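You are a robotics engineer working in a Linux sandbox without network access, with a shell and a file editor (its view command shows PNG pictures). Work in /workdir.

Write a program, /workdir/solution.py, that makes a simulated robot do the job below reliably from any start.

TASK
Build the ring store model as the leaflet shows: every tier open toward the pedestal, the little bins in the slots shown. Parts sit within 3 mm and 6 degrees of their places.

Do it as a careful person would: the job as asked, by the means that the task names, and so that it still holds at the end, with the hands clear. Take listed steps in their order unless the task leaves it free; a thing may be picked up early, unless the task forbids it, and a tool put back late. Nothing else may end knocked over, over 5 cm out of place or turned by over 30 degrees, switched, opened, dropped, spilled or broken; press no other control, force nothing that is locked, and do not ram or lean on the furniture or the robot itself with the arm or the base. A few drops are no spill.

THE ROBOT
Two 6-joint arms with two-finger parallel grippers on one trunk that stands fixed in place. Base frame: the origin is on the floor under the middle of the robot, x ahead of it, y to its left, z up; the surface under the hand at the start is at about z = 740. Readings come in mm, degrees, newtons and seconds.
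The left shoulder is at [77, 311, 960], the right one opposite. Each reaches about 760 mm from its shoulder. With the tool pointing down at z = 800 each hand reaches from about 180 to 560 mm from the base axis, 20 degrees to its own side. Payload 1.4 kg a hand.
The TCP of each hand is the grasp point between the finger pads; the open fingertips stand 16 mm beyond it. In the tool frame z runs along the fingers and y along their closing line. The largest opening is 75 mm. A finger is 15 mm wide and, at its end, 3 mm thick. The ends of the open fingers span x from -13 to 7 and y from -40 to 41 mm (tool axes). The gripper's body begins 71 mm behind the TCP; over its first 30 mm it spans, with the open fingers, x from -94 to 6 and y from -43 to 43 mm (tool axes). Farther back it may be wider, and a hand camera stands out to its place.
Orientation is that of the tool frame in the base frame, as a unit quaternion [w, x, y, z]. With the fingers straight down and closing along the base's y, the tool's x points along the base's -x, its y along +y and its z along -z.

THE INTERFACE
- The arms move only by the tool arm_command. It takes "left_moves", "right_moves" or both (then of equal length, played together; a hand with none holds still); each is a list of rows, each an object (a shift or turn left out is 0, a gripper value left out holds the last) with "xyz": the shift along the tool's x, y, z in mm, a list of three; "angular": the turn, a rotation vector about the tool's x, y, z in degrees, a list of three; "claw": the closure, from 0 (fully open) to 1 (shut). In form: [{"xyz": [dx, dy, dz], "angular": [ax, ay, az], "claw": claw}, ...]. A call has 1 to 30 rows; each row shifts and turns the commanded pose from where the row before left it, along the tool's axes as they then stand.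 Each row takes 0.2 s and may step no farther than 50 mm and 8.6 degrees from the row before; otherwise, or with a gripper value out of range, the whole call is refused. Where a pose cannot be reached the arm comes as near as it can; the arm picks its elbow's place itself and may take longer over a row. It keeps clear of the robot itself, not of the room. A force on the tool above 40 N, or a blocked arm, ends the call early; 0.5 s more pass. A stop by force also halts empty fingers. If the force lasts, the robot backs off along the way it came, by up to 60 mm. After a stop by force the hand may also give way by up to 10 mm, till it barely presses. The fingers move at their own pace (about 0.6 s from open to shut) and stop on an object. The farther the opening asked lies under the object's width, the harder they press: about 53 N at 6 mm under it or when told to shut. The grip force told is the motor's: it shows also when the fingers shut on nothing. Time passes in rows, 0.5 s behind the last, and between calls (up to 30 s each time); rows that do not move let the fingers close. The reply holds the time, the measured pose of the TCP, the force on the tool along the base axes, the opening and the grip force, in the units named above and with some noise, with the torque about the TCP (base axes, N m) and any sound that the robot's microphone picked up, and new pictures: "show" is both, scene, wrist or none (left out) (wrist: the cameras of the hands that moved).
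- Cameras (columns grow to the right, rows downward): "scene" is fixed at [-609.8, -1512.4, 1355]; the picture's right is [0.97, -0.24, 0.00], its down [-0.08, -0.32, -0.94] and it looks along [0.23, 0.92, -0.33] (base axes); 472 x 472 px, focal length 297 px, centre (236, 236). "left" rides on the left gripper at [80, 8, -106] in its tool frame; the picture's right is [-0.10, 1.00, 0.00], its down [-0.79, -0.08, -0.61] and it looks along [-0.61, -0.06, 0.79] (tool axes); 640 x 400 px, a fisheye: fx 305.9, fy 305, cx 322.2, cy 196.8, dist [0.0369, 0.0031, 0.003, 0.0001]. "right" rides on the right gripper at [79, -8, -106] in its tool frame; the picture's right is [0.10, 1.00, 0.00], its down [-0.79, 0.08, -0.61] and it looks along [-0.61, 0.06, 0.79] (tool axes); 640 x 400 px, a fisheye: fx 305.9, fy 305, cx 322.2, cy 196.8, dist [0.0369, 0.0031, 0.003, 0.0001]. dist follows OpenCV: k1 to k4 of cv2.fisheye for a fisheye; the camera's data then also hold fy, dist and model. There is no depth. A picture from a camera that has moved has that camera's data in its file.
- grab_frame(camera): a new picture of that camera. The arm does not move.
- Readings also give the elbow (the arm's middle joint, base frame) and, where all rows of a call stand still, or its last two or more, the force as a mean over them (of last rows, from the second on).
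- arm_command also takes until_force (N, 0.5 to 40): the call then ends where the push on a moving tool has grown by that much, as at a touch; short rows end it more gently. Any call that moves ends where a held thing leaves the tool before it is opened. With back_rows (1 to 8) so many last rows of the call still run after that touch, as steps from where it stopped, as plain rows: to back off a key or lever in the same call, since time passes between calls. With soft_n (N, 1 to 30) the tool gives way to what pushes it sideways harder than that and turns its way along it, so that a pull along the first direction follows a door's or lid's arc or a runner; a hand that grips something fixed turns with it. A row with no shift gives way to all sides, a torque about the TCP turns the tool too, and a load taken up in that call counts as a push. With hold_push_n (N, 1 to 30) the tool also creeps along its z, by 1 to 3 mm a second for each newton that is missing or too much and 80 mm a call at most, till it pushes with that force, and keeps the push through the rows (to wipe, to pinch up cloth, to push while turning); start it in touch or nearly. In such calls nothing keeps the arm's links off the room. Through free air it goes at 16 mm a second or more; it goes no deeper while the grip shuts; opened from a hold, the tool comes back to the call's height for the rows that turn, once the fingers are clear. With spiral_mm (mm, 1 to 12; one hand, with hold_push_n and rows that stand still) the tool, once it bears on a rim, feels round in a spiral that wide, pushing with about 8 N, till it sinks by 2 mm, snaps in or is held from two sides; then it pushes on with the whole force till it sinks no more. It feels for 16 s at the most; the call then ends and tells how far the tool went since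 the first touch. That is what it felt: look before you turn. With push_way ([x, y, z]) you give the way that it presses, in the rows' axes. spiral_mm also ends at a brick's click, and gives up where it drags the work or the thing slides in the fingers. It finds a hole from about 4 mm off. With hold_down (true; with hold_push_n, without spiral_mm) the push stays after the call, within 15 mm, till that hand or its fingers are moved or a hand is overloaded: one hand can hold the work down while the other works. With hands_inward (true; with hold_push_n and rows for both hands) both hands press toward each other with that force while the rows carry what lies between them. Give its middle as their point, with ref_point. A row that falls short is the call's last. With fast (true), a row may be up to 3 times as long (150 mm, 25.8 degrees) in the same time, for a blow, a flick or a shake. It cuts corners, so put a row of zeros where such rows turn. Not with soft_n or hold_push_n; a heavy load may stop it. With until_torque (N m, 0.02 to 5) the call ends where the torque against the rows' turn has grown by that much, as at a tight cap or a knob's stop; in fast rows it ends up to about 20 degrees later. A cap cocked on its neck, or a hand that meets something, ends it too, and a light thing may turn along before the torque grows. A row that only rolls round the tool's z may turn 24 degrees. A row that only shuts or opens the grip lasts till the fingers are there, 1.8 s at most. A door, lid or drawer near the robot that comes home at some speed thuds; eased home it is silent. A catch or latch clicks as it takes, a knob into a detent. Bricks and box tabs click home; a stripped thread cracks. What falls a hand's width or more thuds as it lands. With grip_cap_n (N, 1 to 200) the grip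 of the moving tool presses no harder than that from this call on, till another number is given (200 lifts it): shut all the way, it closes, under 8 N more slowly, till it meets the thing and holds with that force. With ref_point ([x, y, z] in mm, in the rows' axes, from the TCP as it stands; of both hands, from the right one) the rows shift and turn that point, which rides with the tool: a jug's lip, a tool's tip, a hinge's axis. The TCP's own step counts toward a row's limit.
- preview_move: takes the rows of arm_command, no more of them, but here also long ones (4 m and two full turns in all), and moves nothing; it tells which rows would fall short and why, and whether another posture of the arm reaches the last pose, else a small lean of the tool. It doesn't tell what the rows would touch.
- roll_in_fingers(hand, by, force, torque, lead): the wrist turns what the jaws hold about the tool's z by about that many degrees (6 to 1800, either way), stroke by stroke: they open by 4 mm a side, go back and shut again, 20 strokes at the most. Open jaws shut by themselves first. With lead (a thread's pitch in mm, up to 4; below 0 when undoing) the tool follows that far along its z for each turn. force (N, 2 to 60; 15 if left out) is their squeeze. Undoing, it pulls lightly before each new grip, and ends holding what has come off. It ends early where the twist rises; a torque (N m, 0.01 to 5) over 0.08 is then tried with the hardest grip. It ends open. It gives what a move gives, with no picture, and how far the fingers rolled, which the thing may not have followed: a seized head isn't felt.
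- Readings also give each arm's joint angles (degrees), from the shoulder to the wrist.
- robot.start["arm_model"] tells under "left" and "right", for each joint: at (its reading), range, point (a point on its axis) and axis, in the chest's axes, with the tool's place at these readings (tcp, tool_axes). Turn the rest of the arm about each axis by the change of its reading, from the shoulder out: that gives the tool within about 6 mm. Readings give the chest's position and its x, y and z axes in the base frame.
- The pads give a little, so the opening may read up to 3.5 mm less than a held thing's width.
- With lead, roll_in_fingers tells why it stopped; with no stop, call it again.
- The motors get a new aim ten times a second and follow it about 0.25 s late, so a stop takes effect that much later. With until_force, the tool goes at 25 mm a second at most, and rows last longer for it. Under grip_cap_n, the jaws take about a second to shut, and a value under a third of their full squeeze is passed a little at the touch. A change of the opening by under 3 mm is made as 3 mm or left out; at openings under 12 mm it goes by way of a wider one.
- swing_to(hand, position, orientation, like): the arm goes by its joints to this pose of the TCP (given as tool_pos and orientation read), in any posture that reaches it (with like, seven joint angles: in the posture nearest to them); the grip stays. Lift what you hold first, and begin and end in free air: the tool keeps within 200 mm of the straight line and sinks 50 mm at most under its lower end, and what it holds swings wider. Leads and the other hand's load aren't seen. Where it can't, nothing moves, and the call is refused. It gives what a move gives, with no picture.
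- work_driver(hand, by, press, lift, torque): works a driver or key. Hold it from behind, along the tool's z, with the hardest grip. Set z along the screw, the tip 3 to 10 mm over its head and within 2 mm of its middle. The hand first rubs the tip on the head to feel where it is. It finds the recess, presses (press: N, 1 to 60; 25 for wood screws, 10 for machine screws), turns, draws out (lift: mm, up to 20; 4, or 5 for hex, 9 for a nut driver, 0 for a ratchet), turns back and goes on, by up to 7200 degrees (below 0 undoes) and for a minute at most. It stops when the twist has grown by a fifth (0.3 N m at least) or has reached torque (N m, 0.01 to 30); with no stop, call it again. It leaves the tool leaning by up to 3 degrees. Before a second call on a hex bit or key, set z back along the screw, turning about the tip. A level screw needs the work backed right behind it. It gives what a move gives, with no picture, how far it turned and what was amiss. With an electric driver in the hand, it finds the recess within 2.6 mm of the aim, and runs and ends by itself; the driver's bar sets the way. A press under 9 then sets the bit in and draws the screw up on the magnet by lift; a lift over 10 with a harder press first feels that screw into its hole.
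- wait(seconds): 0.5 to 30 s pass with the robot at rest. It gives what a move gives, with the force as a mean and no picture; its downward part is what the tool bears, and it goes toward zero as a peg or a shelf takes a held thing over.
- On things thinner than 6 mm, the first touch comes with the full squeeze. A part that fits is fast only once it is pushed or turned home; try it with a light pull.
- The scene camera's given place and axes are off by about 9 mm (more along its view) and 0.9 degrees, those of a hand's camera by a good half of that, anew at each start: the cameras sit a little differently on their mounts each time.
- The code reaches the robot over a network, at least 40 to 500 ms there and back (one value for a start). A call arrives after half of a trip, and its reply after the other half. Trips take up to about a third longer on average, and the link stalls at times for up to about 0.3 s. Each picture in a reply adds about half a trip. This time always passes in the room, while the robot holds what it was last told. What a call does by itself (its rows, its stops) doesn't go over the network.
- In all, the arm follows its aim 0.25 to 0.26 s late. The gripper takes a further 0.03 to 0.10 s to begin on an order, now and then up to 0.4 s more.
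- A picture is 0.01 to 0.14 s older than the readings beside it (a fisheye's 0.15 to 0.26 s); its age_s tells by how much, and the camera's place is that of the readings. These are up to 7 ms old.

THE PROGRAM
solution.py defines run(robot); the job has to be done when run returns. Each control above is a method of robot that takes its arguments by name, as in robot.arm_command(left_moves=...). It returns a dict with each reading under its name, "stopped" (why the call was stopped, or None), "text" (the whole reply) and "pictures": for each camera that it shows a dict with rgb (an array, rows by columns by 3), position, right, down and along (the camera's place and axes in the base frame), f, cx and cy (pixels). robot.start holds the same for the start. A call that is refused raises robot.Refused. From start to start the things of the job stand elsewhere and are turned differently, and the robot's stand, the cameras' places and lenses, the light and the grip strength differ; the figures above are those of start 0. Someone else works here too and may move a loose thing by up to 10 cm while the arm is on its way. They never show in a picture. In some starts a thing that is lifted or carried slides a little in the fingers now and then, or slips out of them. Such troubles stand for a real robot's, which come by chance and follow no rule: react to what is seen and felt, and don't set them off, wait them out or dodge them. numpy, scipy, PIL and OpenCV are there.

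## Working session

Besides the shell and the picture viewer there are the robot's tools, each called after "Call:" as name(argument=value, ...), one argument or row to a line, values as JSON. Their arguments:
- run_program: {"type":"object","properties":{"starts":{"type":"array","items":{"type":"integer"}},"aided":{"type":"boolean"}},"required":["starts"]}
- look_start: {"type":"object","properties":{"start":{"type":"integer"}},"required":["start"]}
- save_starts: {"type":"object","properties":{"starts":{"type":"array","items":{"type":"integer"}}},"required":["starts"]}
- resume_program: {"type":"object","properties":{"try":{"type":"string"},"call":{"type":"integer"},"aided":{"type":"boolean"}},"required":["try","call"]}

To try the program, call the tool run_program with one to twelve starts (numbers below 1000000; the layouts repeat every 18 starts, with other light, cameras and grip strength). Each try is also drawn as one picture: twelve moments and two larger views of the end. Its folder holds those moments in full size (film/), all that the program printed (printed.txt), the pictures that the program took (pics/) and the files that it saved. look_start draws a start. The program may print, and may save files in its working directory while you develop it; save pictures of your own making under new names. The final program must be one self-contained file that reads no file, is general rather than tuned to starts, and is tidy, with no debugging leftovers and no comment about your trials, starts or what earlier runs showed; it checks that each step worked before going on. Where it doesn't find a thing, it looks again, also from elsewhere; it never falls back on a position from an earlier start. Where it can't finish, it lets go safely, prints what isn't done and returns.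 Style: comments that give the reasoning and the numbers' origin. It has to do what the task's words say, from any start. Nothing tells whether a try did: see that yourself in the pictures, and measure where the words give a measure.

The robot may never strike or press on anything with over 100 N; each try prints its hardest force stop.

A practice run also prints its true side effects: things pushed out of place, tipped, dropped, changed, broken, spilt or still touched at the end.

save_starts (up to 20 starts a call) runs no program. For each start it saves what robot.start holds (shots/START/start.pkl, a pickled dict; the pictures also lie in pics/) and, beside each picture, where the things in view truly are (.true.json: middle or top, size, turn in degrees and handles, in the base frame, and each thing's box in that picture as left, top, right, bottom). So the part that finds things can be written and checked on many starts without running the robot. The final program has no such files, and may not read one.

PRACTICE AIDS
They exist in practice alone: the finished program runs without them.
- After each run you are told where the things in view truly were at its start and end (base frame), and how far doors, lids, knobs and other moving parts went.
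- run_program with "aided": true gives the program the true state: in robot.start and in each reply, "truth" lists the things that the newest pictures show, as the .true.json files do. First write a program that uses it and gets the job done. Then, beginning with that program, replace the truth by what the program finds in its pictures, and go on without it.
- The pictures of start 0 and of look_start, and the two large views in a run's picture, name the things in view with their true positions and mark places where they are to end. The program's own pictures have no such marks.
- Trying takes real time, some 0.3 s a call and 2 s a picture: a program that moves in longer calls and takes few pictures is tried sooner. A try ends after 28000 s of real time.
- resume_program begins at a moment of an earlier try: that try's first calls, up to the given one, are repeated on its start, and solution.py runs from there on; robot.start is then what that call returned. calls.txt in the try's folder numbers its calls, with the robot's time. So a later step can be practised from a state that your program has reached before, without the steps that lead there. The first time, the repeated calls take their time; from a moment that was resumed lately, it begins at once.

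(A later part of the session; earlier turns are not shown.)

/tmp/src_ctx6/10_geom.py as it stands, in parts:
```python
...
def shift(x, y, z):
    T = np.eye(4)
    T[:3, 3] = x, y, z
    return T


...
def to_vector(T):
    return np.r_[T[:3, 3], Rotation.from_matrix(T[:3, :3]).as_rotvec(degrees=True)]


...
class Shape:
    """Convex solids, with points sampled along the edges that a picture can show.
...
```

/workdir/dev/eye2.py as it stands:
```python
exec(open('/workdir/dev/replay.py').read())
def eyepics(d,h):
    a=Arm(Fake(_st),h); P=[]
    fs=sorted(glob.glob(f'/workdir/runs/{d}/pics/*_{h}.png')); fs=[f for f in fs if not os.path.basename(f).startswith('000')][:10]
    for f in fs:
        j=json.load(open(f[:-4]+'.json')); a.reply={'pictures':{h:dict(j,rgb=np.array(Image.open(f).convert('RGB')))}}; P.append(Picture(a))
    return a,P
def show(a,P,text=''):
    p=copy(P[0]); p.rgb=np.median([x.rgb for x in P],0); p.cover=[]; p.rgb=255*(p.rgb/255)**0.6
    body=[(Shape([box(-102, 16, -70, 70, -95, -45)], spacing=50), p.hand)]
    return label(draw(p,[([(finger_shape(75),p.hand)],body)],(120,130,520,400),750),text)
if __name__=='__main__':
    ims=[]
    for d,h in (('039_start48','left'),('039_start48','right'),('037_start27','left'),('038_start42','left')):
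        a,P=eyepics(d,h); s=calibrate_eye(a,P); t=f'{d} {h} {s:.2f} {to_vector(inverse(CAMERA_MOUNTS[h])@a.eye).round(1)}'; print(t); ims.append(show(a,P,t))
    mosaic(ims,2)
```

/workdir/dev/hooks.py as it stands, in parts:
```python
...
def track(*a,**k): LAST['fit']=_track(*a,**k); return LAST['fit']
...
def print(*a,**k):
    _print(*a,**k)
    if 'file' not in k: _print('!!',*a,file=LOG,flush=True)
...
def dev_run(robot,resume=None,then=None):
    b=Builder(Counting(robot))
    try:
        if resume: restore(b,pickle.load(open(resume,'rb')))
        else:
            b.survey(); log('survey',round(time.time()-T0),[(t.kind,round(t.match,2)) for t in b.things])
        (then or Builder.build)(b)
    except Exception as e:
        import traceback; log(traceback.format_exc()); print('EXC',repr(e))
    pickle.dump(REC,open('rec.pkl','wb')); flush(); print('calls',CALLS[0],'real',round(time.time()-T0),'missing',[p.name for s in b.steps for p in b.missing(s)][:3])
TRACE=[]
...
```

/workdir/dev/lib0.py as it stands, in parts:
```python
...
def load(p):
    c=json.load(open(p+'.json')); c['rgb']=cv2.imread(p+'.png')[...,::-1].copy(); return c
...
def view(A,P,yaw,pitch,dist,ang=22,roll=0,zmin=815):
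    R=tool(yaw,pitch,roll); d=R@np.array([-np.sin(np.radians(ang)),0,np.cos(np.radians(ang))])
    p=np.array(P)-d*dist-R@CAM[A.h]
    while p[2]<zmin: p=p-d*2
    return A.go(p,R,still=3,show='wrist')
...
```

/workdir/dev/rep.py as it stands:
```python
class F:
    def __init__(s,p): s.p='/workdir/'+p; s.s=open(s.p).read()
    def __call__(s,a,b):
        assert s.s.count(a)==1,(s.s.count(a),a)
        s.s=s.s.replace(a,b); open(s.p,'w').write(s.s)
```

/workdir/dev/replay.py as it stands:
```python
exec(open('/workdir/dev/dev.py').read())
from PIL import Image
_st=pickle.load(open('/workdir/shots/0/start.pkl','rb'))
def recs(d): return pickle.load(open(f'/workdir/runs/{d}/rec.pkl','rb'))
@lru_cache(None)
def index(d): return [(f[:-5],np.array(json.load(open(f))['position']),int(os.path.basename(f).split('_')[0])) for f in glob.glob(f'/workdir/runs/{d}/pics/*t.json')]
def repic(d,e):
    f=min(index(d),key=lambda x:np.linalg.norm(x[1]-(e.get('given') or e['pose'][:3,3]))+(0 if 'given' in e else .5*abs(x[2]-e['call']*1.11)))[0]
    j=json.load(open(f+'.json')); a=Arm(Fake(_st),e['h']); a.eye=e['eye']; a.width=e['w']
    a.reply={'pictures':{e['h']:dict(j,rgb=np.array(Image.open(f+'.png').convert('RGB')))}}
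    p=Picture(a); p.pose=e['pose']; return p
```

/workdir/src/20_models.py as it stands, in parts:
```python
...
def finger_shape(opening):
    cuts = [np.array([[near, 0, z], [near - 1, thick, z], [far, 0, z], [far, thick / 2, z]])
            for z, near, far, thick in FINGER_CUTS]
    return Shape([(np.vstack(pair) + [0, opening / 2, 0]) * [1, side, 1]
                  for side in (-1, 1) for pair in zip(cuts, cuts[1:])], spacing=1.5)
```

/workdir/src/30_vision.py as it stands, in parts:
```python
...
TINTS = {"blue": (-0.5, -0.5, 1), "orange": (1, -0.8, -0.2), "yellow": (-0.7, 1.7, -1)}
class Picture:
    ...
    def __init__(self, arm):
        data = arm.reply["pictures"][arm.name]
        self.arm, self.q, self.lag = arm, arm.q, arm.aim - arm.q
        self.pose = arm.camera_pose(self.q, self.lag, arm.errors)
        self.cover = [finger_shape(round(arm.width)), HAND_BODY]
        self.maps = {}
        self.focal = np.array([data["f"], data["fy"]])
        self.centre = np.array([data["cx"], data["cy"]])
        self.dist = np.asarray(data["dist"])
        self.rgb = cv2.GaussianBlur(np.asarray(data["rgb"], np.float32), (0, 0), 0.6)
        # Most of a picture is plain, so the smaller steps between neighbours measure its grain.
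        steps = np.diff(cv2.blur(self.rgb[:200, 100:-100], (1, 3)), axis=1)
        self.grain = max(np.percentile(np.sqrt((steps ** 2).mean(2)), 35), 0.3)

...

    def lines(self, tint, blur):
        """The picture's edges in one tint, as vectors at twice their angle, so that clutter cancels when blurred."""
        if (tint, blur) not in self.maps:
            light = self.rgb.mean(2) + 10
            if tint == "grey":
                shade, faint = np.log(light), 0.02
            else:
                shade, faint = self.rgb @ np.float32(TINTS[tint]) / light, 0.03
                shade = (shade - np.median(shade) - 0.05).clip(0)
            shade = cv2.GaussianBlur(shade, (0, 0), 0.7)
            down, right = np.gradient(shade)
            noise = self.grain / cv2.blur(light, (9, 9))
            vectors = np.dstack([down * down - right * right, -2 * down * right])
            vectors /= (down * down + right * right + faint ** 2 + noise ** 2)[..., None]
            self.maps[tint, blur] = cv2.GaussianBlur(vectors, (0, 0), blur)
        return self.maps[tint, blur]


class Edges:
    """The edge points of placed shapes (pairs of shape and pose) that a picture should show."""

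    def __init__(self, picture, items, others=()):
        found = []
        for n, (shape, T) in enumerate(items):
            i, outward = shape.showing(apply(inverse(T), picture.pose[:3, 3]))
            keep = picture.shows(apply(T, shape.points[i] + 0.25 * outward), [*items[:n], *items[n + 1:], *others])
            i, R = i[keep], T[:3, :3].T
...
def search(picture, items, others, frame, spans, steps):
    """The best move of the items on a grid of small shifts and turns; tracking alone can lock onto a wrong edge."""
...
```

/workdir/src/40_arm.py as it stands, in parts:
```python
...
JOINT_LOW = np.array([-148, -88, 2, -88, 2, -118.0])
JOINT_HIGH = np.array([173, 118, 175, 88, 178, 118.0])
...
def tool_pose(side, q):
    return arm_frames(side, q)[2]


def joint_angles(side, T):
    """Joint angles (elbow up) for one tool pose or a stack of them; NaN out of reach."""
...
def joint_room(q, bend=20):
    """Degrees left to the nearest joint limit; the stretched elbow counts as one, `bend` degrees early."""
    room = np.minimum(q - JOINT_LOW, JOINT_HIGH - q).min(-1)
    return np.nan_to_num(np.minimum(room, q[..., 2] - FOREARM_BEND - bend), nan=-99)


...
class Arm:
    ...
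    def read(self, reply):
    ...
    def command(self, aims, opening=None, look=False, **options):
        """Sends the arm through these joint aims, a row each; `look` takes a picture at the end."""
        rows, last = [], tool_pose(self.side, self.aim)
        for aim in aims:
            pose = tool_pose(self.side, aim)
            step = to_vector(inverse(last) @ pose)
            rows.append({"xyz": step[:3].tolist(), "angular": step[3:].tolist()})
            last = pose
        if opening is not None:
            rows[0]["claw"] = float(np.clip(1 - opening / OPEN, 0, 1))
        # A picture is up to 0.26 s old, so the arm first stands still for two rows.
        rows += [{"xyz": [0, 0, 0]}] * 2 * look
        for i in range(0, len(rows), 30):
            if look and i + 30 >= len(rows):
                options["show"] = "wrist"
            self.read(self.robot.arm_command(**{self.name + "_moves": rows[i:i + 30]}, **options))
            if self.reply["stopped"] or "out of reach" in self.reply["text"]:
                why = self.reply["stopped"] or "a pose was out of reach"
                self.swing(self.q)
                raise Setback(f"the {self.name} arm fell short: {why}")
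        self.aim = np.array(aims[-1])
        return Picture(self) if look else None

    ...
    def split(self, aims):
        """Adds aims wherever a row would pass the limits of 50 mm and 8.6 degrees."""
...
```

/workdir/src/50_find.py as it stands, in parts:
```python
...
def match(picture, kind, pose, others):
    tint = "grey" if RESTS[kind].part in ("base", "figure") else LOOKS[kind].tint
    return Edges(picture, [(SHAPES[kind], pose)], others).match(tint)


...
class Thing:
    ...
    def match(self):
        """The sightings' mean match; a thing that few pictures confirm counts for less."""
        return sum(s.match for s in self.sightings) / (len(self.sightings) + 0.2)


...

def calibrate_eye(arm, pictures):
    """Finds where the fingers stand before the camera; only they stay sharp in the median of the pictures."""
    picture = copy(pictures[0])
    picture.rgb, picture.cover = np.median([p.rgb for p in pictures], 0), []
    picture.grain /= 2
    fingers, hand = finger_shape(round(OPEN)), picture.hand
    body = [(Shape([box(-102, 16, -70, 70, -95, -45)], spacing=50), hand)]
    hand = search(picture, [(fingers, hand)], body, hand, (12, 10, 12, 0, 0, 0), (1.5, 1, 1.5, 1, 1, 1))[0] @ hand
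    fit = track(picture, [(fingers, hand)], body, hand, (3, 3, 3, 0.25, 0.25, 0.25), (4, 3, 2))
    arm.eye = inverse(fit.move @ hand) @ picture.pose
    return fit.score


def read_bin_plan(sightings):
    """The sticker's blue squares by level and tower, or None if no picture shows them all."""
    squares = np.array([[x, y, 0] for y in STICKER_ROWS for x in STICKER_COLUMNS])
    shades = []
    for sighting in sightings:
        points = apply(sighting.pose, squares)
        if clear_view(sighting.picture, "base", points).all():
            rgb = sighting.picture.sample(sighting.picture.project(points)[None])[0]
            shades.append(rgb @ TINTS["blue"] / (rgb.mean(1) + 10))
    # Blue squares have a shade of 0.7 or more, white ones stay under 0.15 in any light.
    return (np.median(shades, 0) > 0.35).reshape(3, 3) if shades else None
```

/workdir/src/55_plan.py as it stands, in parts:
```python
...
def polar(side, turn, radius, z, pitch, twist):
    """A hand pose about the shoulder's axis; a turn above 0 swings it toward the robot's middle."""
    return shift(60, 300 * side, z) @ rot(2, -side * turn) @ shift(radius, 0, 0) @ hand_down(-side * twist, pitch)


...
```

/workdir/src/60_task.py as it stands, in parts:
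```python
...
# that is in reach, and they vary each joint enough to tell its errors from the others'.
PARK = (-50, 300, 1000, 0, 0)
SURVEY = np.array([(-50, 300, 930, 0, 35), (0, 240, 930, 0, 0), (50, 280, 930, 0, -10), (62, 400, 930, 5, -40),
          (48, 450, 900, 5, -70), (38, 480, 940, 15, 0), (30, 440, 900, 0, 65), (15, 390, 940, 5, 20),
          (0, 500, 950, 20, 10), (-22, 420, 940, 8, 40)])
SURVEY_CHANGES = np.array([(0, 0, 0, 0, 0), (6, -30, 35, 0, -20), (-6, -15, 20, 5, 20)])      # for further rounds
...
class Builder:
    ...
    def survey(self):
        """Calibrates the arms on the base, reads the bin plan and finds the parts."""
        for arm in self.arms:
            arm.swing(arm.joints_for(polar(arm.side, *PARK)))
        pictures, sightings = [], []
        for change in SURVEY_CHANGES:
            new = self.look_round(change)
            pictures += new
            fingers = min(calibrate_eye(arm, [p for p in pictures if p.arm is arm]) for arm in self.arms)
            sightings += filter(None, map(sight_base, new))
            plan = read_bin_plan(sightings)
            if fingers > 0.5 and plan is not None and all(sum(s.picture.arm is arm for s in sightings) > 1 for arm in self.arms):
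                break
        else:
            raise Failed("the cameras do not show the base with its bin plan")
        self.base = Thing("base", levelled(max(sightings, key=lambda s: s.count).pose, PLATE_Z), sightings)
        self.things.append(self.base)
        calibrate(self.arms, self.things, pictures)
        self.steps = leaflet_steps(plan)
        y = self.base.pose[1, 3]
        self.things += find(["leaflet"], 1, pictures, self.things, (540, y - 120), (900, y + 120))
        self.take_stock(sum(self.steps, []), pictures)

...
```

```bash
cd /workdir; cat > /tmp/e3.py <<'EOF'
exec(open('/workdir/dev/rep.py').read())
rep=F('src/50_find.py')
a=rep.s.index('def calibrate_eye'); b=rep.s.index('def read_bin_plan')
rep(rep.s[a:b],'''def calibrate_eye(arm, pictures):
    """Finds where the fingers stand before the camera; only they stay sharp in the median of the pictures.

    The camera can be some 20 mm off its nominal place along its view. Returns how well the fingers match.
    """
    picture = copy(pictures[0])
    picture.rgb, picture.cover, picture.maps = np.median([p.rgb for p in pictures], 0), [], {}
    picture.grain /= 2
    fingers, body = finger_shape(round(OPEN)), Shape([box(-102, 16, -70, 70, -95, -45)], spacing=50)
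    fits = []
    for depth in range(-32, 33, 3):
        hand = picture.pose @ shift(0, 0, depth) @ inverse(CAMERA_MOUNTS[arm.name])
        spans, steps = (18, 18, 0, 0, 0, 0), (0.75, 0.75, 1, 1, 1, 1)
        hand = search(picture, [(fingers, hand)], [(body, hand)], picture.pose, spans, steps)[0] @ hand
        for reaches in (4, 3), (3, 2):
            hand = track(picture, [(fingers, hand)], [(body, hand)], hand, [3] * 3 + [0.2] * 3, reaches).move @ hand
        fits.append((Edges(picture, [(fingers, hand)], [(body, hand)]).match("grey"), hand))
    best, hand = max(fits, key=lambda fit: fit[0])
    arm.eye = inverse(hand) @ picture.pose
    return best


''')
rep=F('src/60_task.py')
rep('''            if fingers > 0.5 and plan is not None and all(sum(s.picture.arm is arm for s in sightings) > 1 for arm in self.arms):
                break
''','''            seen = min(sum(sighting.picture.arm is arm for sighting in sightings) for arm in self.arms)
            if fingers > 0.55 and seen > 1 and plan is not None:
                break
''')
EOF
python /tmp/e3.py
cat > /tmp/t3.py <<'EOF'
__name__='x'
exec(open('/workdir/dev/eye2.py').read())
np.set_printoptions(precision=1,suppress=True,linewidth=170,floatmode='fixed')
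seen=set(); X=[]
for d in sorted(glob.glob('/workdir/runs/03[2-9]*'))[::-1]:
    f=sorted(glob.glob(d+'/st/*.pkl'),key=lambda x:int(x.split('/')[-1][:-4]))
    d=d.split('/')[-1]; s=d.split('start')[1]
    if s in seen or not f: continue
    seen.add(s); S=pickle.load(open(f[0],'rb'))
    for h,A in zip(SIDES,S['arms']):
        a,P=eyepics(d,h)
        if len(P)<10: continue
        b=calibrate_eye(a,P); X.append(np.r_[b,to_vector(inverse(CAMERA_MOUNTS[h])@a.eye),A['errors'][12:18],np.linalg.norm((A['eye']@inverse(a.eye))[:3,3])])
X=np.array(X); print('match min',np.sort(X[:,0])[:5].round(2).tolist(),'diff',np.sort(X[:,-1])[-5:])
for k,h in enumerate(SIDES):
    Y=X[k::2]; print(h,'eye',Y[:,1:7].mean(0),Y[:,1:7].std(0),'err',Y[:,7:13].mean(0),Y[:,7:13].std(0),'diff',(Y[:,1:7]-Y[:,7:13]).mean(0),(Y[:,1:7]-Y[:,7:13]).std(0))
    print([round(np.corrcoef(Y[:,1+i],Y[:,7+i])[0,1],2) for i in range(6)])
EOF
python /tmp/t3.py
```

```text
match min [0.64, 0.66, 0.66, 0.66, 0.67] diff [ 0.4  0.4  0.5  1.7 27.8]
left eye [-0.0 -0.7  3.8 -0.5  0.4  0.0] [3.0 2.6 6.6 0.2 0.3 0.3] err [ 1.2  0.8 -0.8 -0.2 -0.0 -0.2] [3.1 3.2 6.9 0.4 0.3 0.3] diff [-1.3 -1.5  4.6 -0.3  0.4  0.3] [0.7 3.3 3.7 0.3 0.2 0.2]
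[np.float64(0.98), np.float64(0.38), np.float64(0.86), np.float64(0.78), np.float64(0.76), np.float64(0.77)]
right eye [ 0.4 -0.9  2.5 -0.5 -0.3 -0.0] [2.9 2.8 5.2 0.2 0.2 0.2] err [-0.1  0.7 -1.6 -0.2 -0.0  0.0] [2.9 4.1 4.9 0.3 0.3 0.3] diff [ 0.6 -1.5  4.1 -0.3 -0.2 -0.1] [0.9 2.8 3.1 0.2 0.3 0.3]
[np.float64(0.96), np.float64(0.74), np.float64(0.81), np.float64(0.76), np.float64(0.3), np.float64(0.61)]
```

```bash
cd /workdir; grep -h "out of reach, appr" runs/039_start48/log.txt | cut -c1-200 | head -20; grep -l "out of reach, appr" runs/03[3-9]*/log.txt; python - <<'EOF'
exec(open('/workdir/dev/replay.py').read())
np.set_printoptions(suppress=True,precision=1,linewidth=170,floatmode='fixed')
T=pickle.load(open('/workdir/runs/039_start48/trace.pkl','rb'))
for e in T:
    if 28<=e['call']<=31:
        print(e['call'],e['by'],e['h'],len(e['aims']),e['q0'],e['q'])
        if e['call']==30: print(e['aims'][12:20])
print([ (j['range']) for j in _st['arm_model']['left']['joints']] if 'joints' in _st['arm_model']['left'] else _st['arm_model']['left'])
EOF
```

```text
    call 30 ['left hand out of reach, approached as far as the arm can: row 17 (row 17: joint 4 at its end (1 is at the shoulder); short by 8.0 mm and 2.0 degrees)']
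    call 163 ['left hand out of reach, approached as far as the arm can: row 26 (row 26: joint 4 at its end (1 is at the shoulder); short by 13.0 mm and 3.0 degrees)']
    call 209 ['left hand out of reach, approached as far as the arm can: row 15 (row 15: joint 4 at its end (1 is at the shoulder); short by 17.0 mm and 4.0 degrees)']
    call 234 ['left hand out of reach, approached as far as the arm can: row 18 (row 18: joint 4 at its end (1 is at the shoulder); short by 16.0 mm and 3.0 degrees)']
    call 242 ['left hand out of reach, approached as far as the arm can: row 24 (row 24: joint 4 at its end (1 is at the shoulder); short by 9.0 mm and 3.0 degrees)']
    call 253 ['left hand out of reach, approached as far as the arm can: row 20 (row 20: joint 4 at its end (1 is at the shoulder); short by 6.0 mm and 3.0 degrees)']
    call 258 ['left hand out of reach, approached as far as the arm can: row 25 (row 25: joint 4 at its end (1 is at the shoulder); short by 12.0 mm and 2.0 degrees)']
    call 262 ['left hand out of reach, approached as far as the arm can: row 23 (row 23: joint 4 at its end (1 is at the shoulder); short by 9.0 mm and 1.0 degrees)']
    call 276 ['left hand out of reach, approached as far as the arm can: row 18 (row 18: joint 4 at its end (1 is at the shoulder); short by 8.0 mm and 6.0 degrees)']
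    call 282 ['left hand out of reach, approached as far as the arm can: row 20 (row 20: joint 4 at its end (1 is at the shoulder); short by 9.0 mm and 1.0 degrees)']
    call 303 ['left hand out of reach, approached as far as the arm can: row 27 (row 27: joint 4 at its end (1 is at the shoulder); short by 17.0 mm and 8.0 degrees)']
    call 310 ['left hand out of reach, approached as far as the arm can: row 15 (row 15: joint 4 at its end (1 is at the shoulder); short by 20.0 mm and 4.0 degrees)']
    call 335 ['left hand out of reach, approached as far as the arm can: row 24 (row 24: joint 4 at its end (1 is at the shoulder); short by 25.0 mm and 1.0 degrees)']
    call 376 ['left hand out of reach, approached as far as the arm can: row 15 (row 15: joint 4 at its end (1 is at the shoulder); short by 20.0 mm and 4.0 degrees)']
    call 406 ['left hand out of reach, approached as far as the arm can: row 26 (row 26: joint 4 at its end (1 is at the shoulder); short by 8.0 mm and 3.0 degrees)']
runs/037_start37/log.txt
runs/039_start48/log.txt
28 follow left 18 [-50.2  15.8  82.1  82.2  89.9  -0.7] [ 7.0 38.7 84.0 13.8 93.7  3.5]
29 follow left 23 [ 7.0 38.7 84.0 13.8 93.7  3.5] [-36.8  17.3  95.4  68.1  88.6  82.3]
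30 follow left 18 [-36.8  17.3  95.4  68.1  88.6  82.3] [-51.0  15.6  77.7  87.2  89.2  -0.1]
[[-48.0  15.3  80.3  83.9  89.5  19.1]
 [-48.9  15.2  79.0  85.3  89.5  13.4]
 [-49.9  15.1  77.7  86.7  89.5   7.8]
 [-50.9  15.1  76.4  88.1  89.5   2.1]
 [-51.9  15.0  75.1  89.5  89.6  -3.5]
 [-51.9  15.0  75.1  89.5  89.6  -3.5]]
{'at': [-33.48, 23.87, 0.0, 80.59, 74.91, 90.7, -32.73], 'range': [[-148.0, 173.0], [-88.0, 118.0], [0.0, 0.0], [2.0, 175.0], [-88.0, 88.0], [2.0, 178.0], [-118.0, 118.0]], 'point': [[60.0, 300.0, -40.9], [76.7, 311.0, 0.0], [76.7, 311.0, 0.0], [165.8, 369.9, 241.4], [376.2, 509.1, 238.3], [409.8, 531.3, 164.8], [376.9, 510.1, 129.0]], 'axis': [[0.0, 0.0, -1.0], [-0.5516, 0.8341, 0.0], [0.0, 0.0, 0.0], [-0.5516, 0.8341, 0.0], [-0.5516, 0.8341, 0.0], [0.834, 0.5516, 0.0109], [-0.0024, -0.0162, 0.9999]], 'slides': [False, False, False, False, False, False, False], 'tcp': [333.2, 511.7, -2.0], 'tool_axes': [[-0.9999, -0.0131, -0.0026], [-0.0132, 0.9998, 0.0161], [0.0024, 0.0162, -0.9999]]}
```

```bash
cd /workdir; cat > /tmp/e4.py <<'EOF'
exec(open('/workdir/dev/rep.py').read())
rep=F('src/40_arm.py')
rep('''        rows, last = [], tool_pose(self.side, self.aim)
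        for aim in aims:
''','''        aims, rows, last = np.clip(aims, JOINT_LOW + 0.2, JOINT_HIGH - 0.2), [], tool_pose(self.side, self.aim)
        for aim in aims:
''')
rep("        self.aim = np.array(aims[-1])\n","        self.aim = aims[-1]\n")
rep=F('src/60_task.py')
rep('''PARK = (-50, 300, 1000, 0, 0)
''','''PARK = (-50, 300, 1000, 5, 0)
''')
EOF
python /tmp/e4.py; python - <<'EOF'
exec(open('/workdir/dev/dev.py').read())
np.set_printoptions(suppress=True,precision=1,linewidth=170,floatmode='fixed')
for p in [PARK,(0,330,1010,5,0),*SURVEY,*(SURVEY+SURVEY_CHANGES[1]),*(SURVEY+SURVEY_CHANGES[2])]:
    q=joint_angles(1,polar(1,*p)); print(p,q,round(float(joint_room(q))))
EOF
grep -h "out of reach, appr" runs/037_start37/log.txt | cut -c1-200 | head -3
```

```text
(-50, 300, 1000, 5, 0) [-50.0  11.3  86.9  76.8  90.0  -0.0] 11
(0, 330, 1010, 5, 0) [-0.0 18.6 75.3 81.1 90.0 -0.0] 7
[-50 300 930   0  35] [-45.7  15.1  98.9  66.1  90.0 -30.7] 22
[  0 240 930   0   0] [ -0.0   3.8 112.1  64.1  90.0  -0.0] 24
[ 50 280 930   0 -10] [ 48.6  12.2 102.5  65.3  90.0   8.6] 23
[ 62 400 930   5 -40] [59.4 33.5 71.8 70.7 93.0 37.3] 17
[ 48 450 900   5 -70] [44.6 44.8 59.8 73.4 94.6 66.5] 15
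[ 38 480 940  15   0] [38.0 46.5 47.7 70.8 90.0 -0.0] 14
[ 30 440 900   0  65] [ 35.0  45.4  59.4  75.1  90.0 -60.0] 13
[ 15 390 940   5  20] [ 16.4  31.9  72.1  71.3  88.4 -18.6] 17
[  0 500 950  20  10] [-0.3 46.9 45.4 68.1 86.5 -9.7] 12
[-22 420 940   8  40] [-20.3  36.2  65.1  72.5  85.1 -38.0] 16
[-44 270 965   0  15] [-41.9   8.9  98.4  72.7  90.0 -12.9] 15
[  6 210 965   0 -20] [  2.6  -4.3 112.1  72.2  90.0  16.6] 16
[ 56 250 965   0 -30] [ 51.6   3.8 104.1  72.1  90.0  25.6] 16
[ 68 370 965   5 -60] [64.2 24.6 77.3 75.3 94.2 56.1] 13
[ 54 420 935   5 -90] [50.0 34.2 69.6 75.9 95.0 86.0] 12
[ 44 450 975  15 -20] [44.0 38.6 53.2 74.1 95.1 19.4] 14
[ 36 410 935   0  45] [ 40.0  40.2  60.5  79.3  90.0 -41.0] 9
[ 21 360 975   5   0] [21.0 24.9 74.5 75.5 90.0 -0.0] 12
[  6 470 985  20 -10] [ 6.3 38.6 51.5 70.2 93.5  9.7] 18
[-16 390 975   8  20] [-15.0  29.2  68.0  75.2  87.4 -18.8] 13
[-56 285 950   5  55] [-51.4   6.1 104.3  66.4  86.1 -50.3] 22
[ -6 225 950   5  20] [ -3.7  -5.2 115.7  64.7  88.5 -17.7] 23
[ 44 265 950   5  10] [ 45.0   3.7 106.9  64.4  89.2  -9.0] 24
[ 56 385 950  10 -20] [55.3 25.6 78.9 66.0 93.3 19.0] 22
[ 42 435 920  10 -50] [40.6 38.3 66.0 69.1 97.5 48.1] 19
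[ 32 465 960  20  20] [ 31.3  36.2  61.1  63.9  83.1 -19.5] 24
[ 24 425 920   5  85] [ 27.9  36.1  69.9  73.2  85.1 -81.1] 15
[  9 375 960  10  40] [ 10.4  23.2  80.1  68.9  83.8 -38.2] 19
[ -6 485 970  25  30] [ -7.9  38.0  56.6  63.8  77.1 -29.4] 23
[-28 405 960  13  60] [-27.3  28.8  71.7  72.7  78.8 -58.7] 15
    call 132 ['left hand out of reach, approached as far as the arm can: row 4 (row 4: joint 4 at its end (1 is at the shoulder); short by 12.0 mm and 1.0 degrees)']
```

Call:
run_program(
  starts=[48,49,50,51,52,53,54,55],
)

```text
start 48: the simulator could not run this start; take another

start 49: the simulator could not run this start; take another

start 50: the simulator could not run this start; take another

start 51: the simulator could not run this start; take another

start 52: the simulator could not run this start; take another

start 53: the simulator could not run this start; take another

start 54: the simulator could not run this start; take another

start 55: the simulator could not run this start; take another
```

```bash
cd /workdir; free -m; df -h /workdir /tmp | cat; ps aux --sort=-%mem | head -8 | cut -c1-160; ls -d runs/04* 2>/dev/null; cat solution.py; python -c "
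import os; os.chdir('/tmp'); exec(open('/workdir/solution.py').read()); print('loads')"
```

```text
               total        used        free      shared  buff/cache   available
Mem:            3984         357        3626          13         233        3626
Swap:              0           0           0
Filesystem      Size  Used Avail Use% Mounted on
/dev/vda        252G  5.6G   76G   7% /
/dev/vda        252G  5.6G   76G   7% /
USER       PID %CPU %MEM    VSZ   RSS TTY      STAT START   TIME COMMAND
root         1  0.4  0.3  67328 14160 ?        S<Ll 04:31   2:18 /process_api --firecracker-init --addr 0.0.0.0:2024 --max-ws-buffer-size 32768 --block-local-co
agent     9628  0.0  0.1   7112  4236 ?        R    12:38   0:00 ps aux --sort=-%mem
agent     9630  0.0  0.0   7696  3308 ?        S    12:38   0:00 cut -c1-160
agent     9629  0.0  0.0   7696  3252 ?        S    12:38   0:00 head -8
agent      446  0.0  0.0   5968  3196 ?        Ss   04:31   0:00 bash /dev/fd/3
agent     9621  0.0  0.0   5968  3188 ?        S    12:38   0:00 bash /dev/fd/3
runs/040_start48
runs/040_start49
runs/040_start50
runs/040_start51
runs/040_start52
runs/040_start53
runs/040_start54
runs/040_start55
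exec(open('/workdir/dev/hooks.py').read())
def run(robot): dev_run(robot)
loads
```

```bash
cd /workdir; for d in runs/040_*; do echo $d $(stat -c %y $d | cut -c12-19) $(ls $d | tr '\n' ' '); [ -f $d/log.txt ] && (tail -2 $d/log.txt | cut -c1-150); done; ls -l --time-style=full-iso runs/039_start48/log.txt src/60_task.py
```

```text
runs/040_start48 10:58:42 log.txt pics printed.txt solution.py
runs/040_start49 10:58:42 log.txt pics printed.txt solution.py
runs/040_start50 10:58:42 log.txt pics printed.txt solution.py
runs/040_start51 10:58:55 log.txt pics printed.txt solution.py
runs/040_start52 10:58:54 log.txt pics printed.txt solution.py
runs/040_start53 10:58:55 log.txt pics printed.txt solution.py
runs/040_start54 10:58:54 log.txt pics printed.txt solution.py
runs/040_start55 10:58:41 log.txt pics printed.txt solution.py
-rw-r--r-- 1 agent agent 24746 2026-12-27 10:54:27.622056934 +0000 runs/039_start48/log.txt
-rw-r--r-- 1 agent agent 26357 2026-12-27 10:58:19.879714878 +0000 src/60_task.py
```

```bash
cd /workdir; for d in runs/040_*; do echo $d pics $(ls $d/pics | wc -l) log $(wc -c < $d/log.txt) printed $(wc -c < $d/printed.txt); done; ls -l --time-style=full-iso runs/040_start48 runs/040_start48/pics | head -20; cat runs/040_start48/printed.txt | head; ls -l --time-style=full-iso runs/039_start4*/solution.py runs/039_start4*/trace.pkl | cut -c30-
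```

```text
runs/040_start48 pics 46 log 0 printed 0
runs/040_start49 pics 46 log 0 printed 0
runs/040_start50 pics 46 log 0 printed 0
runs/040_start51 pics 46 log 0 printed 0
runs/040_start52 pics 46 log 0 printed 0
runs/040_start53 pics 46 log 0 printed 0
runs/040_start54 pics 46 log 0 printed 0
runs/040_start55 pics 46 log 0 printed 0
runs/040_start48:
total 8
-rw-r--r-- 1 agent agent    0 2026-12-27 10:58:42.037014418 +0000 log.txt
drwxr-xr-x 2 agent agent 4096 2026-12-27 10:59:12.180927947 +0000 pics
-rw-r--r-- 1 agent agent    0 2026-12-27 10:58:41.309514546 +0000 printed.txt
-rw-r--r-- 1 agent agent   74 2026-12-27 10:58:41.002778136 +0000 solution.py

runs/040_start48/pics:
total 8156
-rw-r--r-- 1 agent agent    272 1970-01-01 00:00:00.000000000 +0000 000_left.json
-rw-r--r-- 1 agent agent 351701 1970-01-01 00:00:00.000000000 +0000 000_left.png
-rw-r--r-- 1 agent agent    270 1970-01-01 00:00:00.000000000 +0000 000_right.json
-rw-r--r-- 1 agent agent 364653 1970-01-01 00:00:00.000000000 +0000 000_right.png
-rw-r--r-- 1 agent agent    198 1970-01-01 00:00:00.000000000 +0000 000_scene.json
-rw-r--r-- 1 agent agent 384858 1970-01-01 00:00:00.000000000 +0000 000_scene.png
-rw-r--r-- 1 agent agent    269 1970-01-01 00:00:00.000000000 +0000 003_left.json
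-rw-r--r-- 1 agent agent 330213 1970-01-01 00:00:00.000000000 +0000 003_left.png
-rw-r--r-- 1 agent agent    268 1970-01-01 00:00:00.000000000 +0000 005_left.json
-rw-r--r-- 1 agent agent 338016 1970-01-01 00:00:00.000000000 +0000 005_left.png
-rw-r--r-- 1 agent agent    270 1970-01-01 00:00:00.000000000 +0000 006_left.json
74 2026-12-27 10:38:40.984403917 +0000 runs/039_start41/solution.py
02 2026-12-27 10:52:20.688998334 +0000 runs/039_start41/trace.pkl
74 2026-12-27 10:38:41.346260766 +0000 runs/039_start43/solution.py
68 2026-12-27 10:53:15.481000645 +0000 runs/039_start43/trace.pkl
74 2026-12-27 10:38:54.824269736 +0000 runs/039_start44/solution.py
42 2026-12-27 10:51:43.052996746 +0000 runs/039_start44/trace.pkl
74 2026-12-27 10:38:57.478875435 +0000 runs/039_start46/solution.py
13 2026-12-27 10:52:33.832998888 +0000 runs/039_start46/trace.pkl
74 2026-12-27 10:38:41.427935284 +0000 runs/039_start47/solution.py
54 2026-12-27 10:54:47.049004507 +0000 runs/039_start47/trace.pkl
74 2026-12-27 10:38:41.590286590 +0000 runs/039_start48/solution.py
99 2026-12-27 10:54:27.633003688 +0000 runs/039_start48/trace.pkl
```

```bash
cd /workdir; cat > /tmp/e5.py <<'EOF'
exec(open('/workdir/dev/rep.py').read())
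rep=F('src/30_vision.py')
rep("        self.maps = {}\n","")
a=rep.s.index('    def lines('); b=rep.s.index('class Edges')
rep(rep.s[a:b],'''    @lru_cache(maxsize=22)      # of 2 MB each
    def lines(self, tint, blur):
        """The picture's edges in one tint, as vectors at twice their angle, so that clutter cancels when blurred."""
        light = self.rgb.mean(2) + 10
        if tint == "grey":
            shade, faint = np.log(light), 0.02
        else:
            shade, faint = self.rgb @ np.float32(TINTS[tint]) / light, 0.03
            shade = (shade - np.median(shade) - 0.05).clip(0)
        down, right = np.gradient(cv2.GaussianBlur(shade, (0, 0), 0.7))
        noise = self.grain / cv2.blur(light, (9, 9))
        vectors = np.dstack([down * down - right * right, -2 * down * right])
        vectors /= (down * down + right * right + faint ** 2 + noise ** 2)[..., None]
        return cv2.GaussianBlur(vectors, (0, 0), blur)


''')
rep=F('src/50_find.py')
rep("picture.rgb, picture.cover, picture.maps = np.median([p.rgb for p in pictures], 0), [], {}","picture.rgb, picture.cover = np.median([p.rgb for p in pictures[-12:]], 0), []")
EOF
python /tmp/e5.py; grep -n "maps" dev/*.py | head -3; python /tmp/t4.py
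```

```text
dev/good1.py:385:        self.maps = {}
dev/good1.py:438:        if (tint, blur) not in self.maps:
dev/good1.py:450:            self.maps[tint, blur] = cv2.GaussianBlur(vectors, (0, 0), blur)
start rss 10 peak 10
loaded rss 102 peak 102
calibrate_eye  0.4s rss 185 peak 234
calibrate_eye  0.4s rss 194 peak 240
calibrate  0.8s rss 244 peak 244
find ['leaflet'] 1.4s rss 244 peak 244
find ['bin'] 2.1s rss 244 peak 244
find ['beam'] 1.3s rss 244 peak 244
find ['figure'] 1.2s rss 248 peak 248
find ['tier'] 10.6s rss 255 peak 255
find ['sign'] 3.0s rss 265 peak 265
find ['pedestal'] 1.8s rss 281 peak 281
calibrate  0.7s rss 281 peak 281
rescue rss 242 peak 315
tier rss 260 peak 315
bin rss 260 peak 315
beam rss 260 peak 344
sign rss 260 peak 344
pedestal rss 284 peak 344
figure rss 284 peak 344
```

```bash
cd /workdir; python - <<'EOF'
exec(open('/workdir/dev/rep.py').read())
rep=F('dev/hooks.py')
rep("print('calls',CALLS[0],'real',round(time.time()-T0),","import resource; print('calls',CALLS[0],'MB',resource.getrusage(0).ru_maxrss//1024,'real',round(time.time()-T0),")
EOF
```

```text
(no output)
```

Call:
run_program(
  starts=[48,49,50,51,52,53],
)

```text
start 48: the program ran to its end; ended at 1385 s after 453 calls; force stops 0; side effects: none; picture: runs/041_start48/film.png
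truly, at the start (base frame, mm): model base middle [471.0, -53.0, 751.0], turned -89.0 degrees; rack tier middle [277.0, 136.0, 762.0], turned -35.0 degrees; rack tier middle [280.0, 261.0, 762.0], turned -128.0 degrees; rack tier middle [277.0, 382.0, 762.0], turned -26.0 degrees; model bin middle [318.0, -350.0, 755.0], turned -1.0 degrees; model bin middle [531.0, -517.0, 755.0], turned 39.0 degrees; rack tier middle [392.0, 142.0, 762.0], turned -100.0 degrees; rack tier middle [392.0, 244.0, 762.0], turned -132.0 degrees; rack tier middle [427.0, 334.0, 762.0], turned -81.0 degrees; model bin middle [277.0, -255.0, 755.0], turned 74.0 degrees; model bin middle [421.0, -251.0, 755.0], turned 50.0 degrees; rack tier middle [479.0, 165.0, 762.0], turned -95.0 degrees; rack tier middle [370.0, 457.0, 762.0], turned 12.0 degrees; rack tier middle [735.0, 240.0, 762.0], turned -105.0 degrees; model bin middle [281.0, -15.0, 755.0], turned -93.0 degrees; model bin middle [446.0, -447.0, 755.0], turned -115.0 degrees
truly, at the end (base frame, mm): model base middle [471.0, -53.0, 751.0], turned -89.0 degrees; rack tier middle [515.0, -133.0, 776.0], turned -124.0 degrees; rack tier middle [514.0, -133.0, 854.0], turned -124.0 degrees; model bin middle [511.0, -130.0, 811.0], turned 55.0 degrees; model bin middle [512.0, -130.0, 850.0], turned 57.0 degrees; rack tier middle [513.0, 29.0, 776.0], turned -54.0 degrees; rack tier middle [514.0, -133.0, 815.0], turned -124.0 degrees; rack tier middle [513.0, 29.0, 854.0], turned -54.0 degrees; model bin middle [510.0, 29.0, 850.0], turned -54.0 degrees; model bin middle [513.0, -131.0, 772.0], turned 56.0 degrees; rack tier middle [513.0, 29.0, 815.0], turned -54.0 degrees; model bin middle [511.0, 27.0, 772.0], turned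 -55.0 degrees; curved tie beam middle [540.0, -52.0, 880.0], turned -90.0 degrees; model pedestal middle [399.0, -54.0, 782.0], turned 144.0 degrees; model arm middle [403.0, -54.0, 843.0], turned -90.0 degrees; model sign middle [396.0, -146.0, 778.0], turned -89.0 degrees
calls 453 MB 383 real 696 missing []

start 49: the program ran to its end; ended at 1543 s after 517 calls; force stops 0; side effects: none; picture: runs/041_start49/film.png
truly, at the start (base frame, mm): model base middle [395.0, -60.0, 751.0], turned -90.0 degrees; rack tier middle [222.0, -53.0, 762.0], turned 2.0 degrees; rack tier middle [365.0, 288.0, 762.0], turned 173.0 degrees; rack tier middle [362.0, 379.0, 762.0], turned 26.0 degrees; model bin middle [219.0, -121.0, 755.0], turned 104.0 degrees; model bin middle [327.0, -398.0, 755.0], turned -100.0 degrees; rack tier middle [319.0, 140.0, 762.0], turned -72.0 degrees; rack tier middle [216.0, 149.0, 762.0], turned -173.0 degrees; rack tier middle [250.0, 360.0, 762.0], turned -135.0 degrees; model bin middle [358.0, -253.0, 755.0], turned -24.0 degrees; model bin middle [268.0, -582.0, 755.0], turned 100.0 degrees; rack tier middle [224.0, 43.0, 762.0], turned -63.0 degrees; rack tier middle [428.0, 172.0, 762.0], turned -15.0 degrees; rack tier middle [606.0, 210.0, 762.0], turned -172.0 degrees; model bin middle [249.0, -376.0, 755.0], turned -4.0 degrees; model bin middle [456.0, -436.0, 755.0], turned 75.0 degrees
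truly, at the end (base frame, mm): model base middle [395.0, -60.0, 751.0], turned -90.0 degrees; rack tier middle [438.0, -141.0, 815.0], turned -125.0 degrees; rack tier middle [438.0, 21.0, 815.0], turned -55.0 degrees; model bin middle [436.0, 18.0, 850.0], turned 125.0 degrees; model bin middle [434.0, -140.0, 850.0], turned -125.0 degrees; rack tier middle [438.0, -141.0, 854.0], turned -125.0 degrees; rack tier middle [439.0, 20.0, 854.0], turned -55.0 degrees; model bin middle [461.0, -60.0, 811.0], turned -90.0 degrees; model bin middle [434.0, -140.0, 772.0], turned 54.0 degrees; rack tier middle [438.0, -141.0, 776.0], turned -125.0 degrees; rack tier middle [438.0, 21.0, 776.0], turned -55.0 degrees; rack tier middle [464.0, -60.0, 854.0], turned -90.0 degrees; model bin middle [461.0, -59.0, 850.0], turned -90.0 degrees; model bin middle [434.0, -139.0, 811.0], turned 54.0 degrees; model bin middle [435.0, 19.0, 772.0], turned -56.0 degrees; curved tie beam middle [464.0, -61.0, 880.0], turned -90.0 degrees
calls 517 MB 384 real 906 missing []

start 50: the program ran to its end; ended at 1285 s after 431 calls; force stops 0; side effects: none; picture: runs/041_start50/film.png
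truly, at the start (base frame, mm): model base middle [423.0, 3.0, 751.0], turned -97.0 degrees; rack tier middle [230.0, 236.0, 762.0], turned -10.0 degrees; rack tier middle [241.0, 322.0, 762.0], turned -76.0 degrees; rack tier middle [415.0, 515.0, 762.0], turned -87.0 degrees; model bin middle [415.0, -216.0, 755.0], turned -77.0 degrees; model bin middle [233.0, -213.0, 755.0], turned -87.0 degrees; rack tier middle [225.0, 451.0, 762.0], turned -1.0 degrees; rack tier middle [355.0, 232.0, 762.0], turned -92.0 degrees; rack tier middle [309.0, 479.0, 762.0], turned -9.0 degrees; model bin middle [422.0, -330.0, 755.0], turned -67.0 degrees; model bin middle [340.0, -336.0, 755.0], turned 169.0 degrees; rack tier middle [235.0, 50.0, 762.0], turned -126.0 degrees; rack tier middle [450.0, 227.0, 762.0], turned -110.0 degrees; rack tier middle [462.0, 339.0, 762.0], turned -70.0 degrees; model bin middle [551.0, -217.0, 755.0], turned -98.0 degrees; model bin middle [339.0, -234.0, 755.0], turned 141.0 degrees
truly, at the end (base frame, mm): model base middle [423.0, 3.0, 751.0], turned -97.0 degrees; rack tier middle [457.0, -83.0, 854.0], turned -132.0 degrees; rack tier middle [475.0, 78.0, 854.0], turned -62.0 degrees; rack tier middle [457.0, -83.0, 776.0], turned -132.0 degrees; model bin middle [453.0, -81.0, 772.0], turned -132.0 degrees; model bin middle [472.0, 77.0, 850.0], turned -61.0 degrees; rack tier middle [491.0, -5.0, 854.0], turned -97.0 degrees; rack tier middle [476.0, 78.0, 776.0], turned -61.0 degrees; rack tier middle [492.0, -5.0, 815.0], turned -96.0 degrees; model bin middle [453.0, -80.0, 850.0], turned 47.0 degrees; model bin middle [489.0, -4.0, 811.0], turned -97.0 degrees; rack tier middle [457.0, -83.0, 815.0], turned -132.0 degrees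; rack tier middle [492.0, -5.0, 776.0], turned -96.0 degrees; rack tier middle [476.0, 78.0, 815.0], turned -62.0 degrees; model bin middle [473.0, 77.0, 772.0], turned -62.0 degrees; model bin middle [455.0, -81.0, 811.0], turned 48.0 degrees
calls 431 MB 396 real 679 missing []

start 51: the program ran to its end; ended at 2067 s after 573 calls; force stops 0; side effects: none; picture: runs/041_start51/film.png
truly, at the start (base frame, mm): model base middle [445.0, 40.0, 751.0], turned -90.0 degrees; rack tier middle [295.0, 260.0, 762.0], turned -82.0 degrees; rack tier middle [268.0, 343.0, 762.0], turned -92.0 degrees; rack tier middle [329.0, 428.0, 762.0], turned 2.0 degrees; model bin middle [277.0, 11.0, 755.0], turned -48.0 degrees; model bin middle [391.0, -408.0, 755.0], turned -133.0 degrees; rack tier middle [417.0, 259.0, 762.0], turned 95.0 degrees; rack tier middle [312.0, 548.0, 762.0], turned 98.0 degrees; rack tier middle [369.0, 346.0, 762.0], turned 12.0 degrees; model bin middle [269.0, -104.0, 755.0], turned -57.0 degrees; model bin middle [425.0, -509.0, 755.0], turned -65.0 degrees; rack tier middle [422.0, 479.0, 762.0], turned -31.0 degrees; rack tier middle [473.0, 343.0, 762.0], turned -87.0 degrees; rack tier middle [604.0, 529.0, 762.0], turned -141.0 degrees; model bin middle [396.0, -286.0, 755.0], turned -76.0 degrees; model bin middle [507.0, -205.0, 755.0], turned 10.0 degrees
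truly, at the end (base frame, mm): model base middle [445.0, 40.0, 751.0], turned -90.0 degrees; rack tier middle [489.0, -41.0, 815.0], turned -125.0 degrees; rack tier middle [489.0, -41.0, 776.0], turned -125.0 degrees; model bin middle [487.0, -39.0, 772.0], turned -125.0 degrees; rack tier middle [489.0, -41.0, 854.0], turned -125.0 degrees; model bin middle [487.0, -38.0, 811.0], turned -125.0 degrees; curved tie beam middle [515.0, 39.0, 880.0], turned -90.0 degrees; model arm middle [630.0, -31.0, 752.0], turned -43.0 degrees; model sign middle [370.0, -52.0, 778.0], turned -90.0 degrees
Setback: the left arm fell short: stopped in row 5 (left hand): the held thing left the tool; the commanded pose is now the measured one.
Setback: the figure has slipped out of the fingers.
Setback: a bin is not where it was.
Setback: the left arm fell short: stopped in row 1 (left hand): the held thing left the tool; the commanded pose is now the measured one.
Setback: the tier has slipped out of the fingers.
EXC Failed('there is no figure that a hand can take and set in')
calls 573 MB 451 real 1035 missing ['figure']

start 52: the program ran to its end; ended at 1484 s after 490 calls; force stops 0; side effects: none; picture: runs/041_start52/film.png
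truly, at the start (base frame, mm): model base middle [437.0, -95.0, 751.0], turned -89.0 degrees; rack tier middle [250.0, 6.0, 762.0], turned 12.0 degrees; rack tier middle [314.0, 133.0, 762.0], turned -142.0 degrees; rack tier middle [221.0, 257.0, 762.0], turned -122.0 degrees; model bin middle [358.0, -558.0, 755.0], turned 21.0 degrees; model bin middle [355.0, -476.0, 755.0], turned 44.0 degrees; rack tier middle [247.0, -171.0, 762.0], turned 94.0 degrees; rack tier middle [329.0, 328.0, 762.0], turned -93.0 degrees; rack tier middle [451.0, 190.0, 762.0], turned 49.0 degrees; model bin middle [272.0, -310.0, 755.0], turned 54.0 degrees; model bin middle [228.0, -569.0, 755.0], turned 143.0 degrees; rack tier middle [444.0, 104.0, 762.0], turned -92.0 degrees; rack tier middle [219.0, 115.0, 762.0], turned 55.0 degrees; rack tier middle [463.0, 299.0, 762.0], turned -169.0 degrees; model bin middle [480.0, -383.0, 755.0], turned -156.0 degrees; model bin middle [377.0, -381.0, 755.0], turned 123.0 degrees
truly, at the end (base frame, mm): model base middle [437.0, -95.0, 751.0], turned -89.0 degrees; rack tier middle [482.0, -175.0, 815.0], turned -124.0 degrees; rack tier middle [482.0, -175.0, 776.0], turned -124.0 degrees; rack tier middle [506.0, -93.0, 854.0], turned -89.0 degrees; model bin middle [476.0, -15.0, 772.0], turned 126.0 degrees; model bin middle [479.0, -173.0, 850.0], turned 56.0 degrees; rack tier middle [481.0, -175.0, 854.0], turned -124.0 degrees; rack tier middle [506.0, -93.0, 815.0], turned -89.0 degrees; rack tier middle [478.0, -13.0, 815.0], turned -54.0 degrees; model bin middle [502.0, -92.0, 850.0], turned 91.0 degrees; model bin middle [503.0, -93.0, 811.0], turned -90.0 degrees; rack tier middle [478.0, -13.0, 776.0], turned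 -54.0 degrees; rack tier middle [478.0, -13.0, 854.0], turned -54.0 degrees; rack tier middle [506.0, -93.0, 776.0], turned -89.0 degrees; model bin middle [479.0, -172.0, 772.0], turned -124.0 degrees; model bin middle [478.0, -173.0, 811.0], turned 56.0 degrees
calls 490 MB 395 real 772 missing []

start 53: the program ran to its end; ended at 1427 s after 460 calls; force stops 0; side effects: none; picture: runs/041_start53/film.png
truly, at the start (base frame, mm): model base middle [383.0, 40.0, 751.0], turned 2.0 degrees; rack tier middle [288.0, 213.0, 762.0], turned 115.0 degrees; rack tier middle [292.0, 361.0, 762.0], turned 54.0 degrees; rack tier middle [280.0, 473.0, 762.0], turned 88.0 degrees; model bin middle [366.0, -237.0, 755.0], turned -154.0 degrees; model bin middle [340.0, -449.0, 755.0], turned -136.0 degrees; rack tier middle [481.0, 216.0, 762.0], turned -90.0 degrees; rack tier middle [380.0, 299.0, 762.0], turned -82.0 degrees; rack tier middle [442.0, 420.0, 762.0], turned -84.0 degrees; model bin middle [650.0, -343.0, 755.0], turned 173.0 degrees; model bin middle [421.0, -423.0, 755.0], turned -79.0 degrees; rack tier middle [471.0, 305.0, 762.0], turned -111.0 degrees; rack tier middle [364.0, 530.0, 762.0], turned -164.0 degrees; rack tier middle [633.0, 456.0, 762.0], turned 124.0 degrees; model bin middle [310.0, -307.0, 755.0], turned 87.0 degrees; model bin middle [586.0, -145.0, 755.0], turned 9.0 degrees
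truly, at the end (base frame, mm): model base middle [383.0, 40.0, 751.0], turned 2.0 degrees; rack tier middle [380.0, 109.0, 776.0], turned 2.0 degrees; rack tier middle [300.0, 80.0, 815.0], turned 38.0 degrees; rack tier middle [380.0, 109.0, 815.0], turned 2.0 degrees; model bin middle [302.0, 78.0, 772.0], turned 36.0 degrees; model bin middle [459.0, 85.0, 811.0], turned -32.0 degrees; rack tier middle [462.0, 86.0, 815.0], turned -32.0 degrees; rack tier middle [462.0, 87.0, 854.0], turned -32.0 degrees; model bin middle [380.0, 106.0, 850.0], turned -177.0 degrees; model bin middle [379.0, 106.0, 811.0], turned 2.0 degrees; rack tier middle [380.0, 109.0, 854.0], turned 3.0 degrees; rack tier middle [300.0, 80.0, 776.0], turned 37.0 degrees; rack tier middle [300.0, 79.0, 854.0], turned 38.0 degrees; model bin middle [303.0, 77.0, 850.0], turned 37.0 degrees; model bin middle [461.0, 84.0, 850.0], turned 147.0 degrees; curved tie beam middle [380.0, 109.0, 880.0], turned 3.0 degrees
Setback: the left arm fell short: stopped in row 19 (left hand): the held thing left the tool; the commanded pose is now the measured one.
Setback: the tier has slipped out of the fingers.
calls 460 MB 407 real 762 missing []
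```

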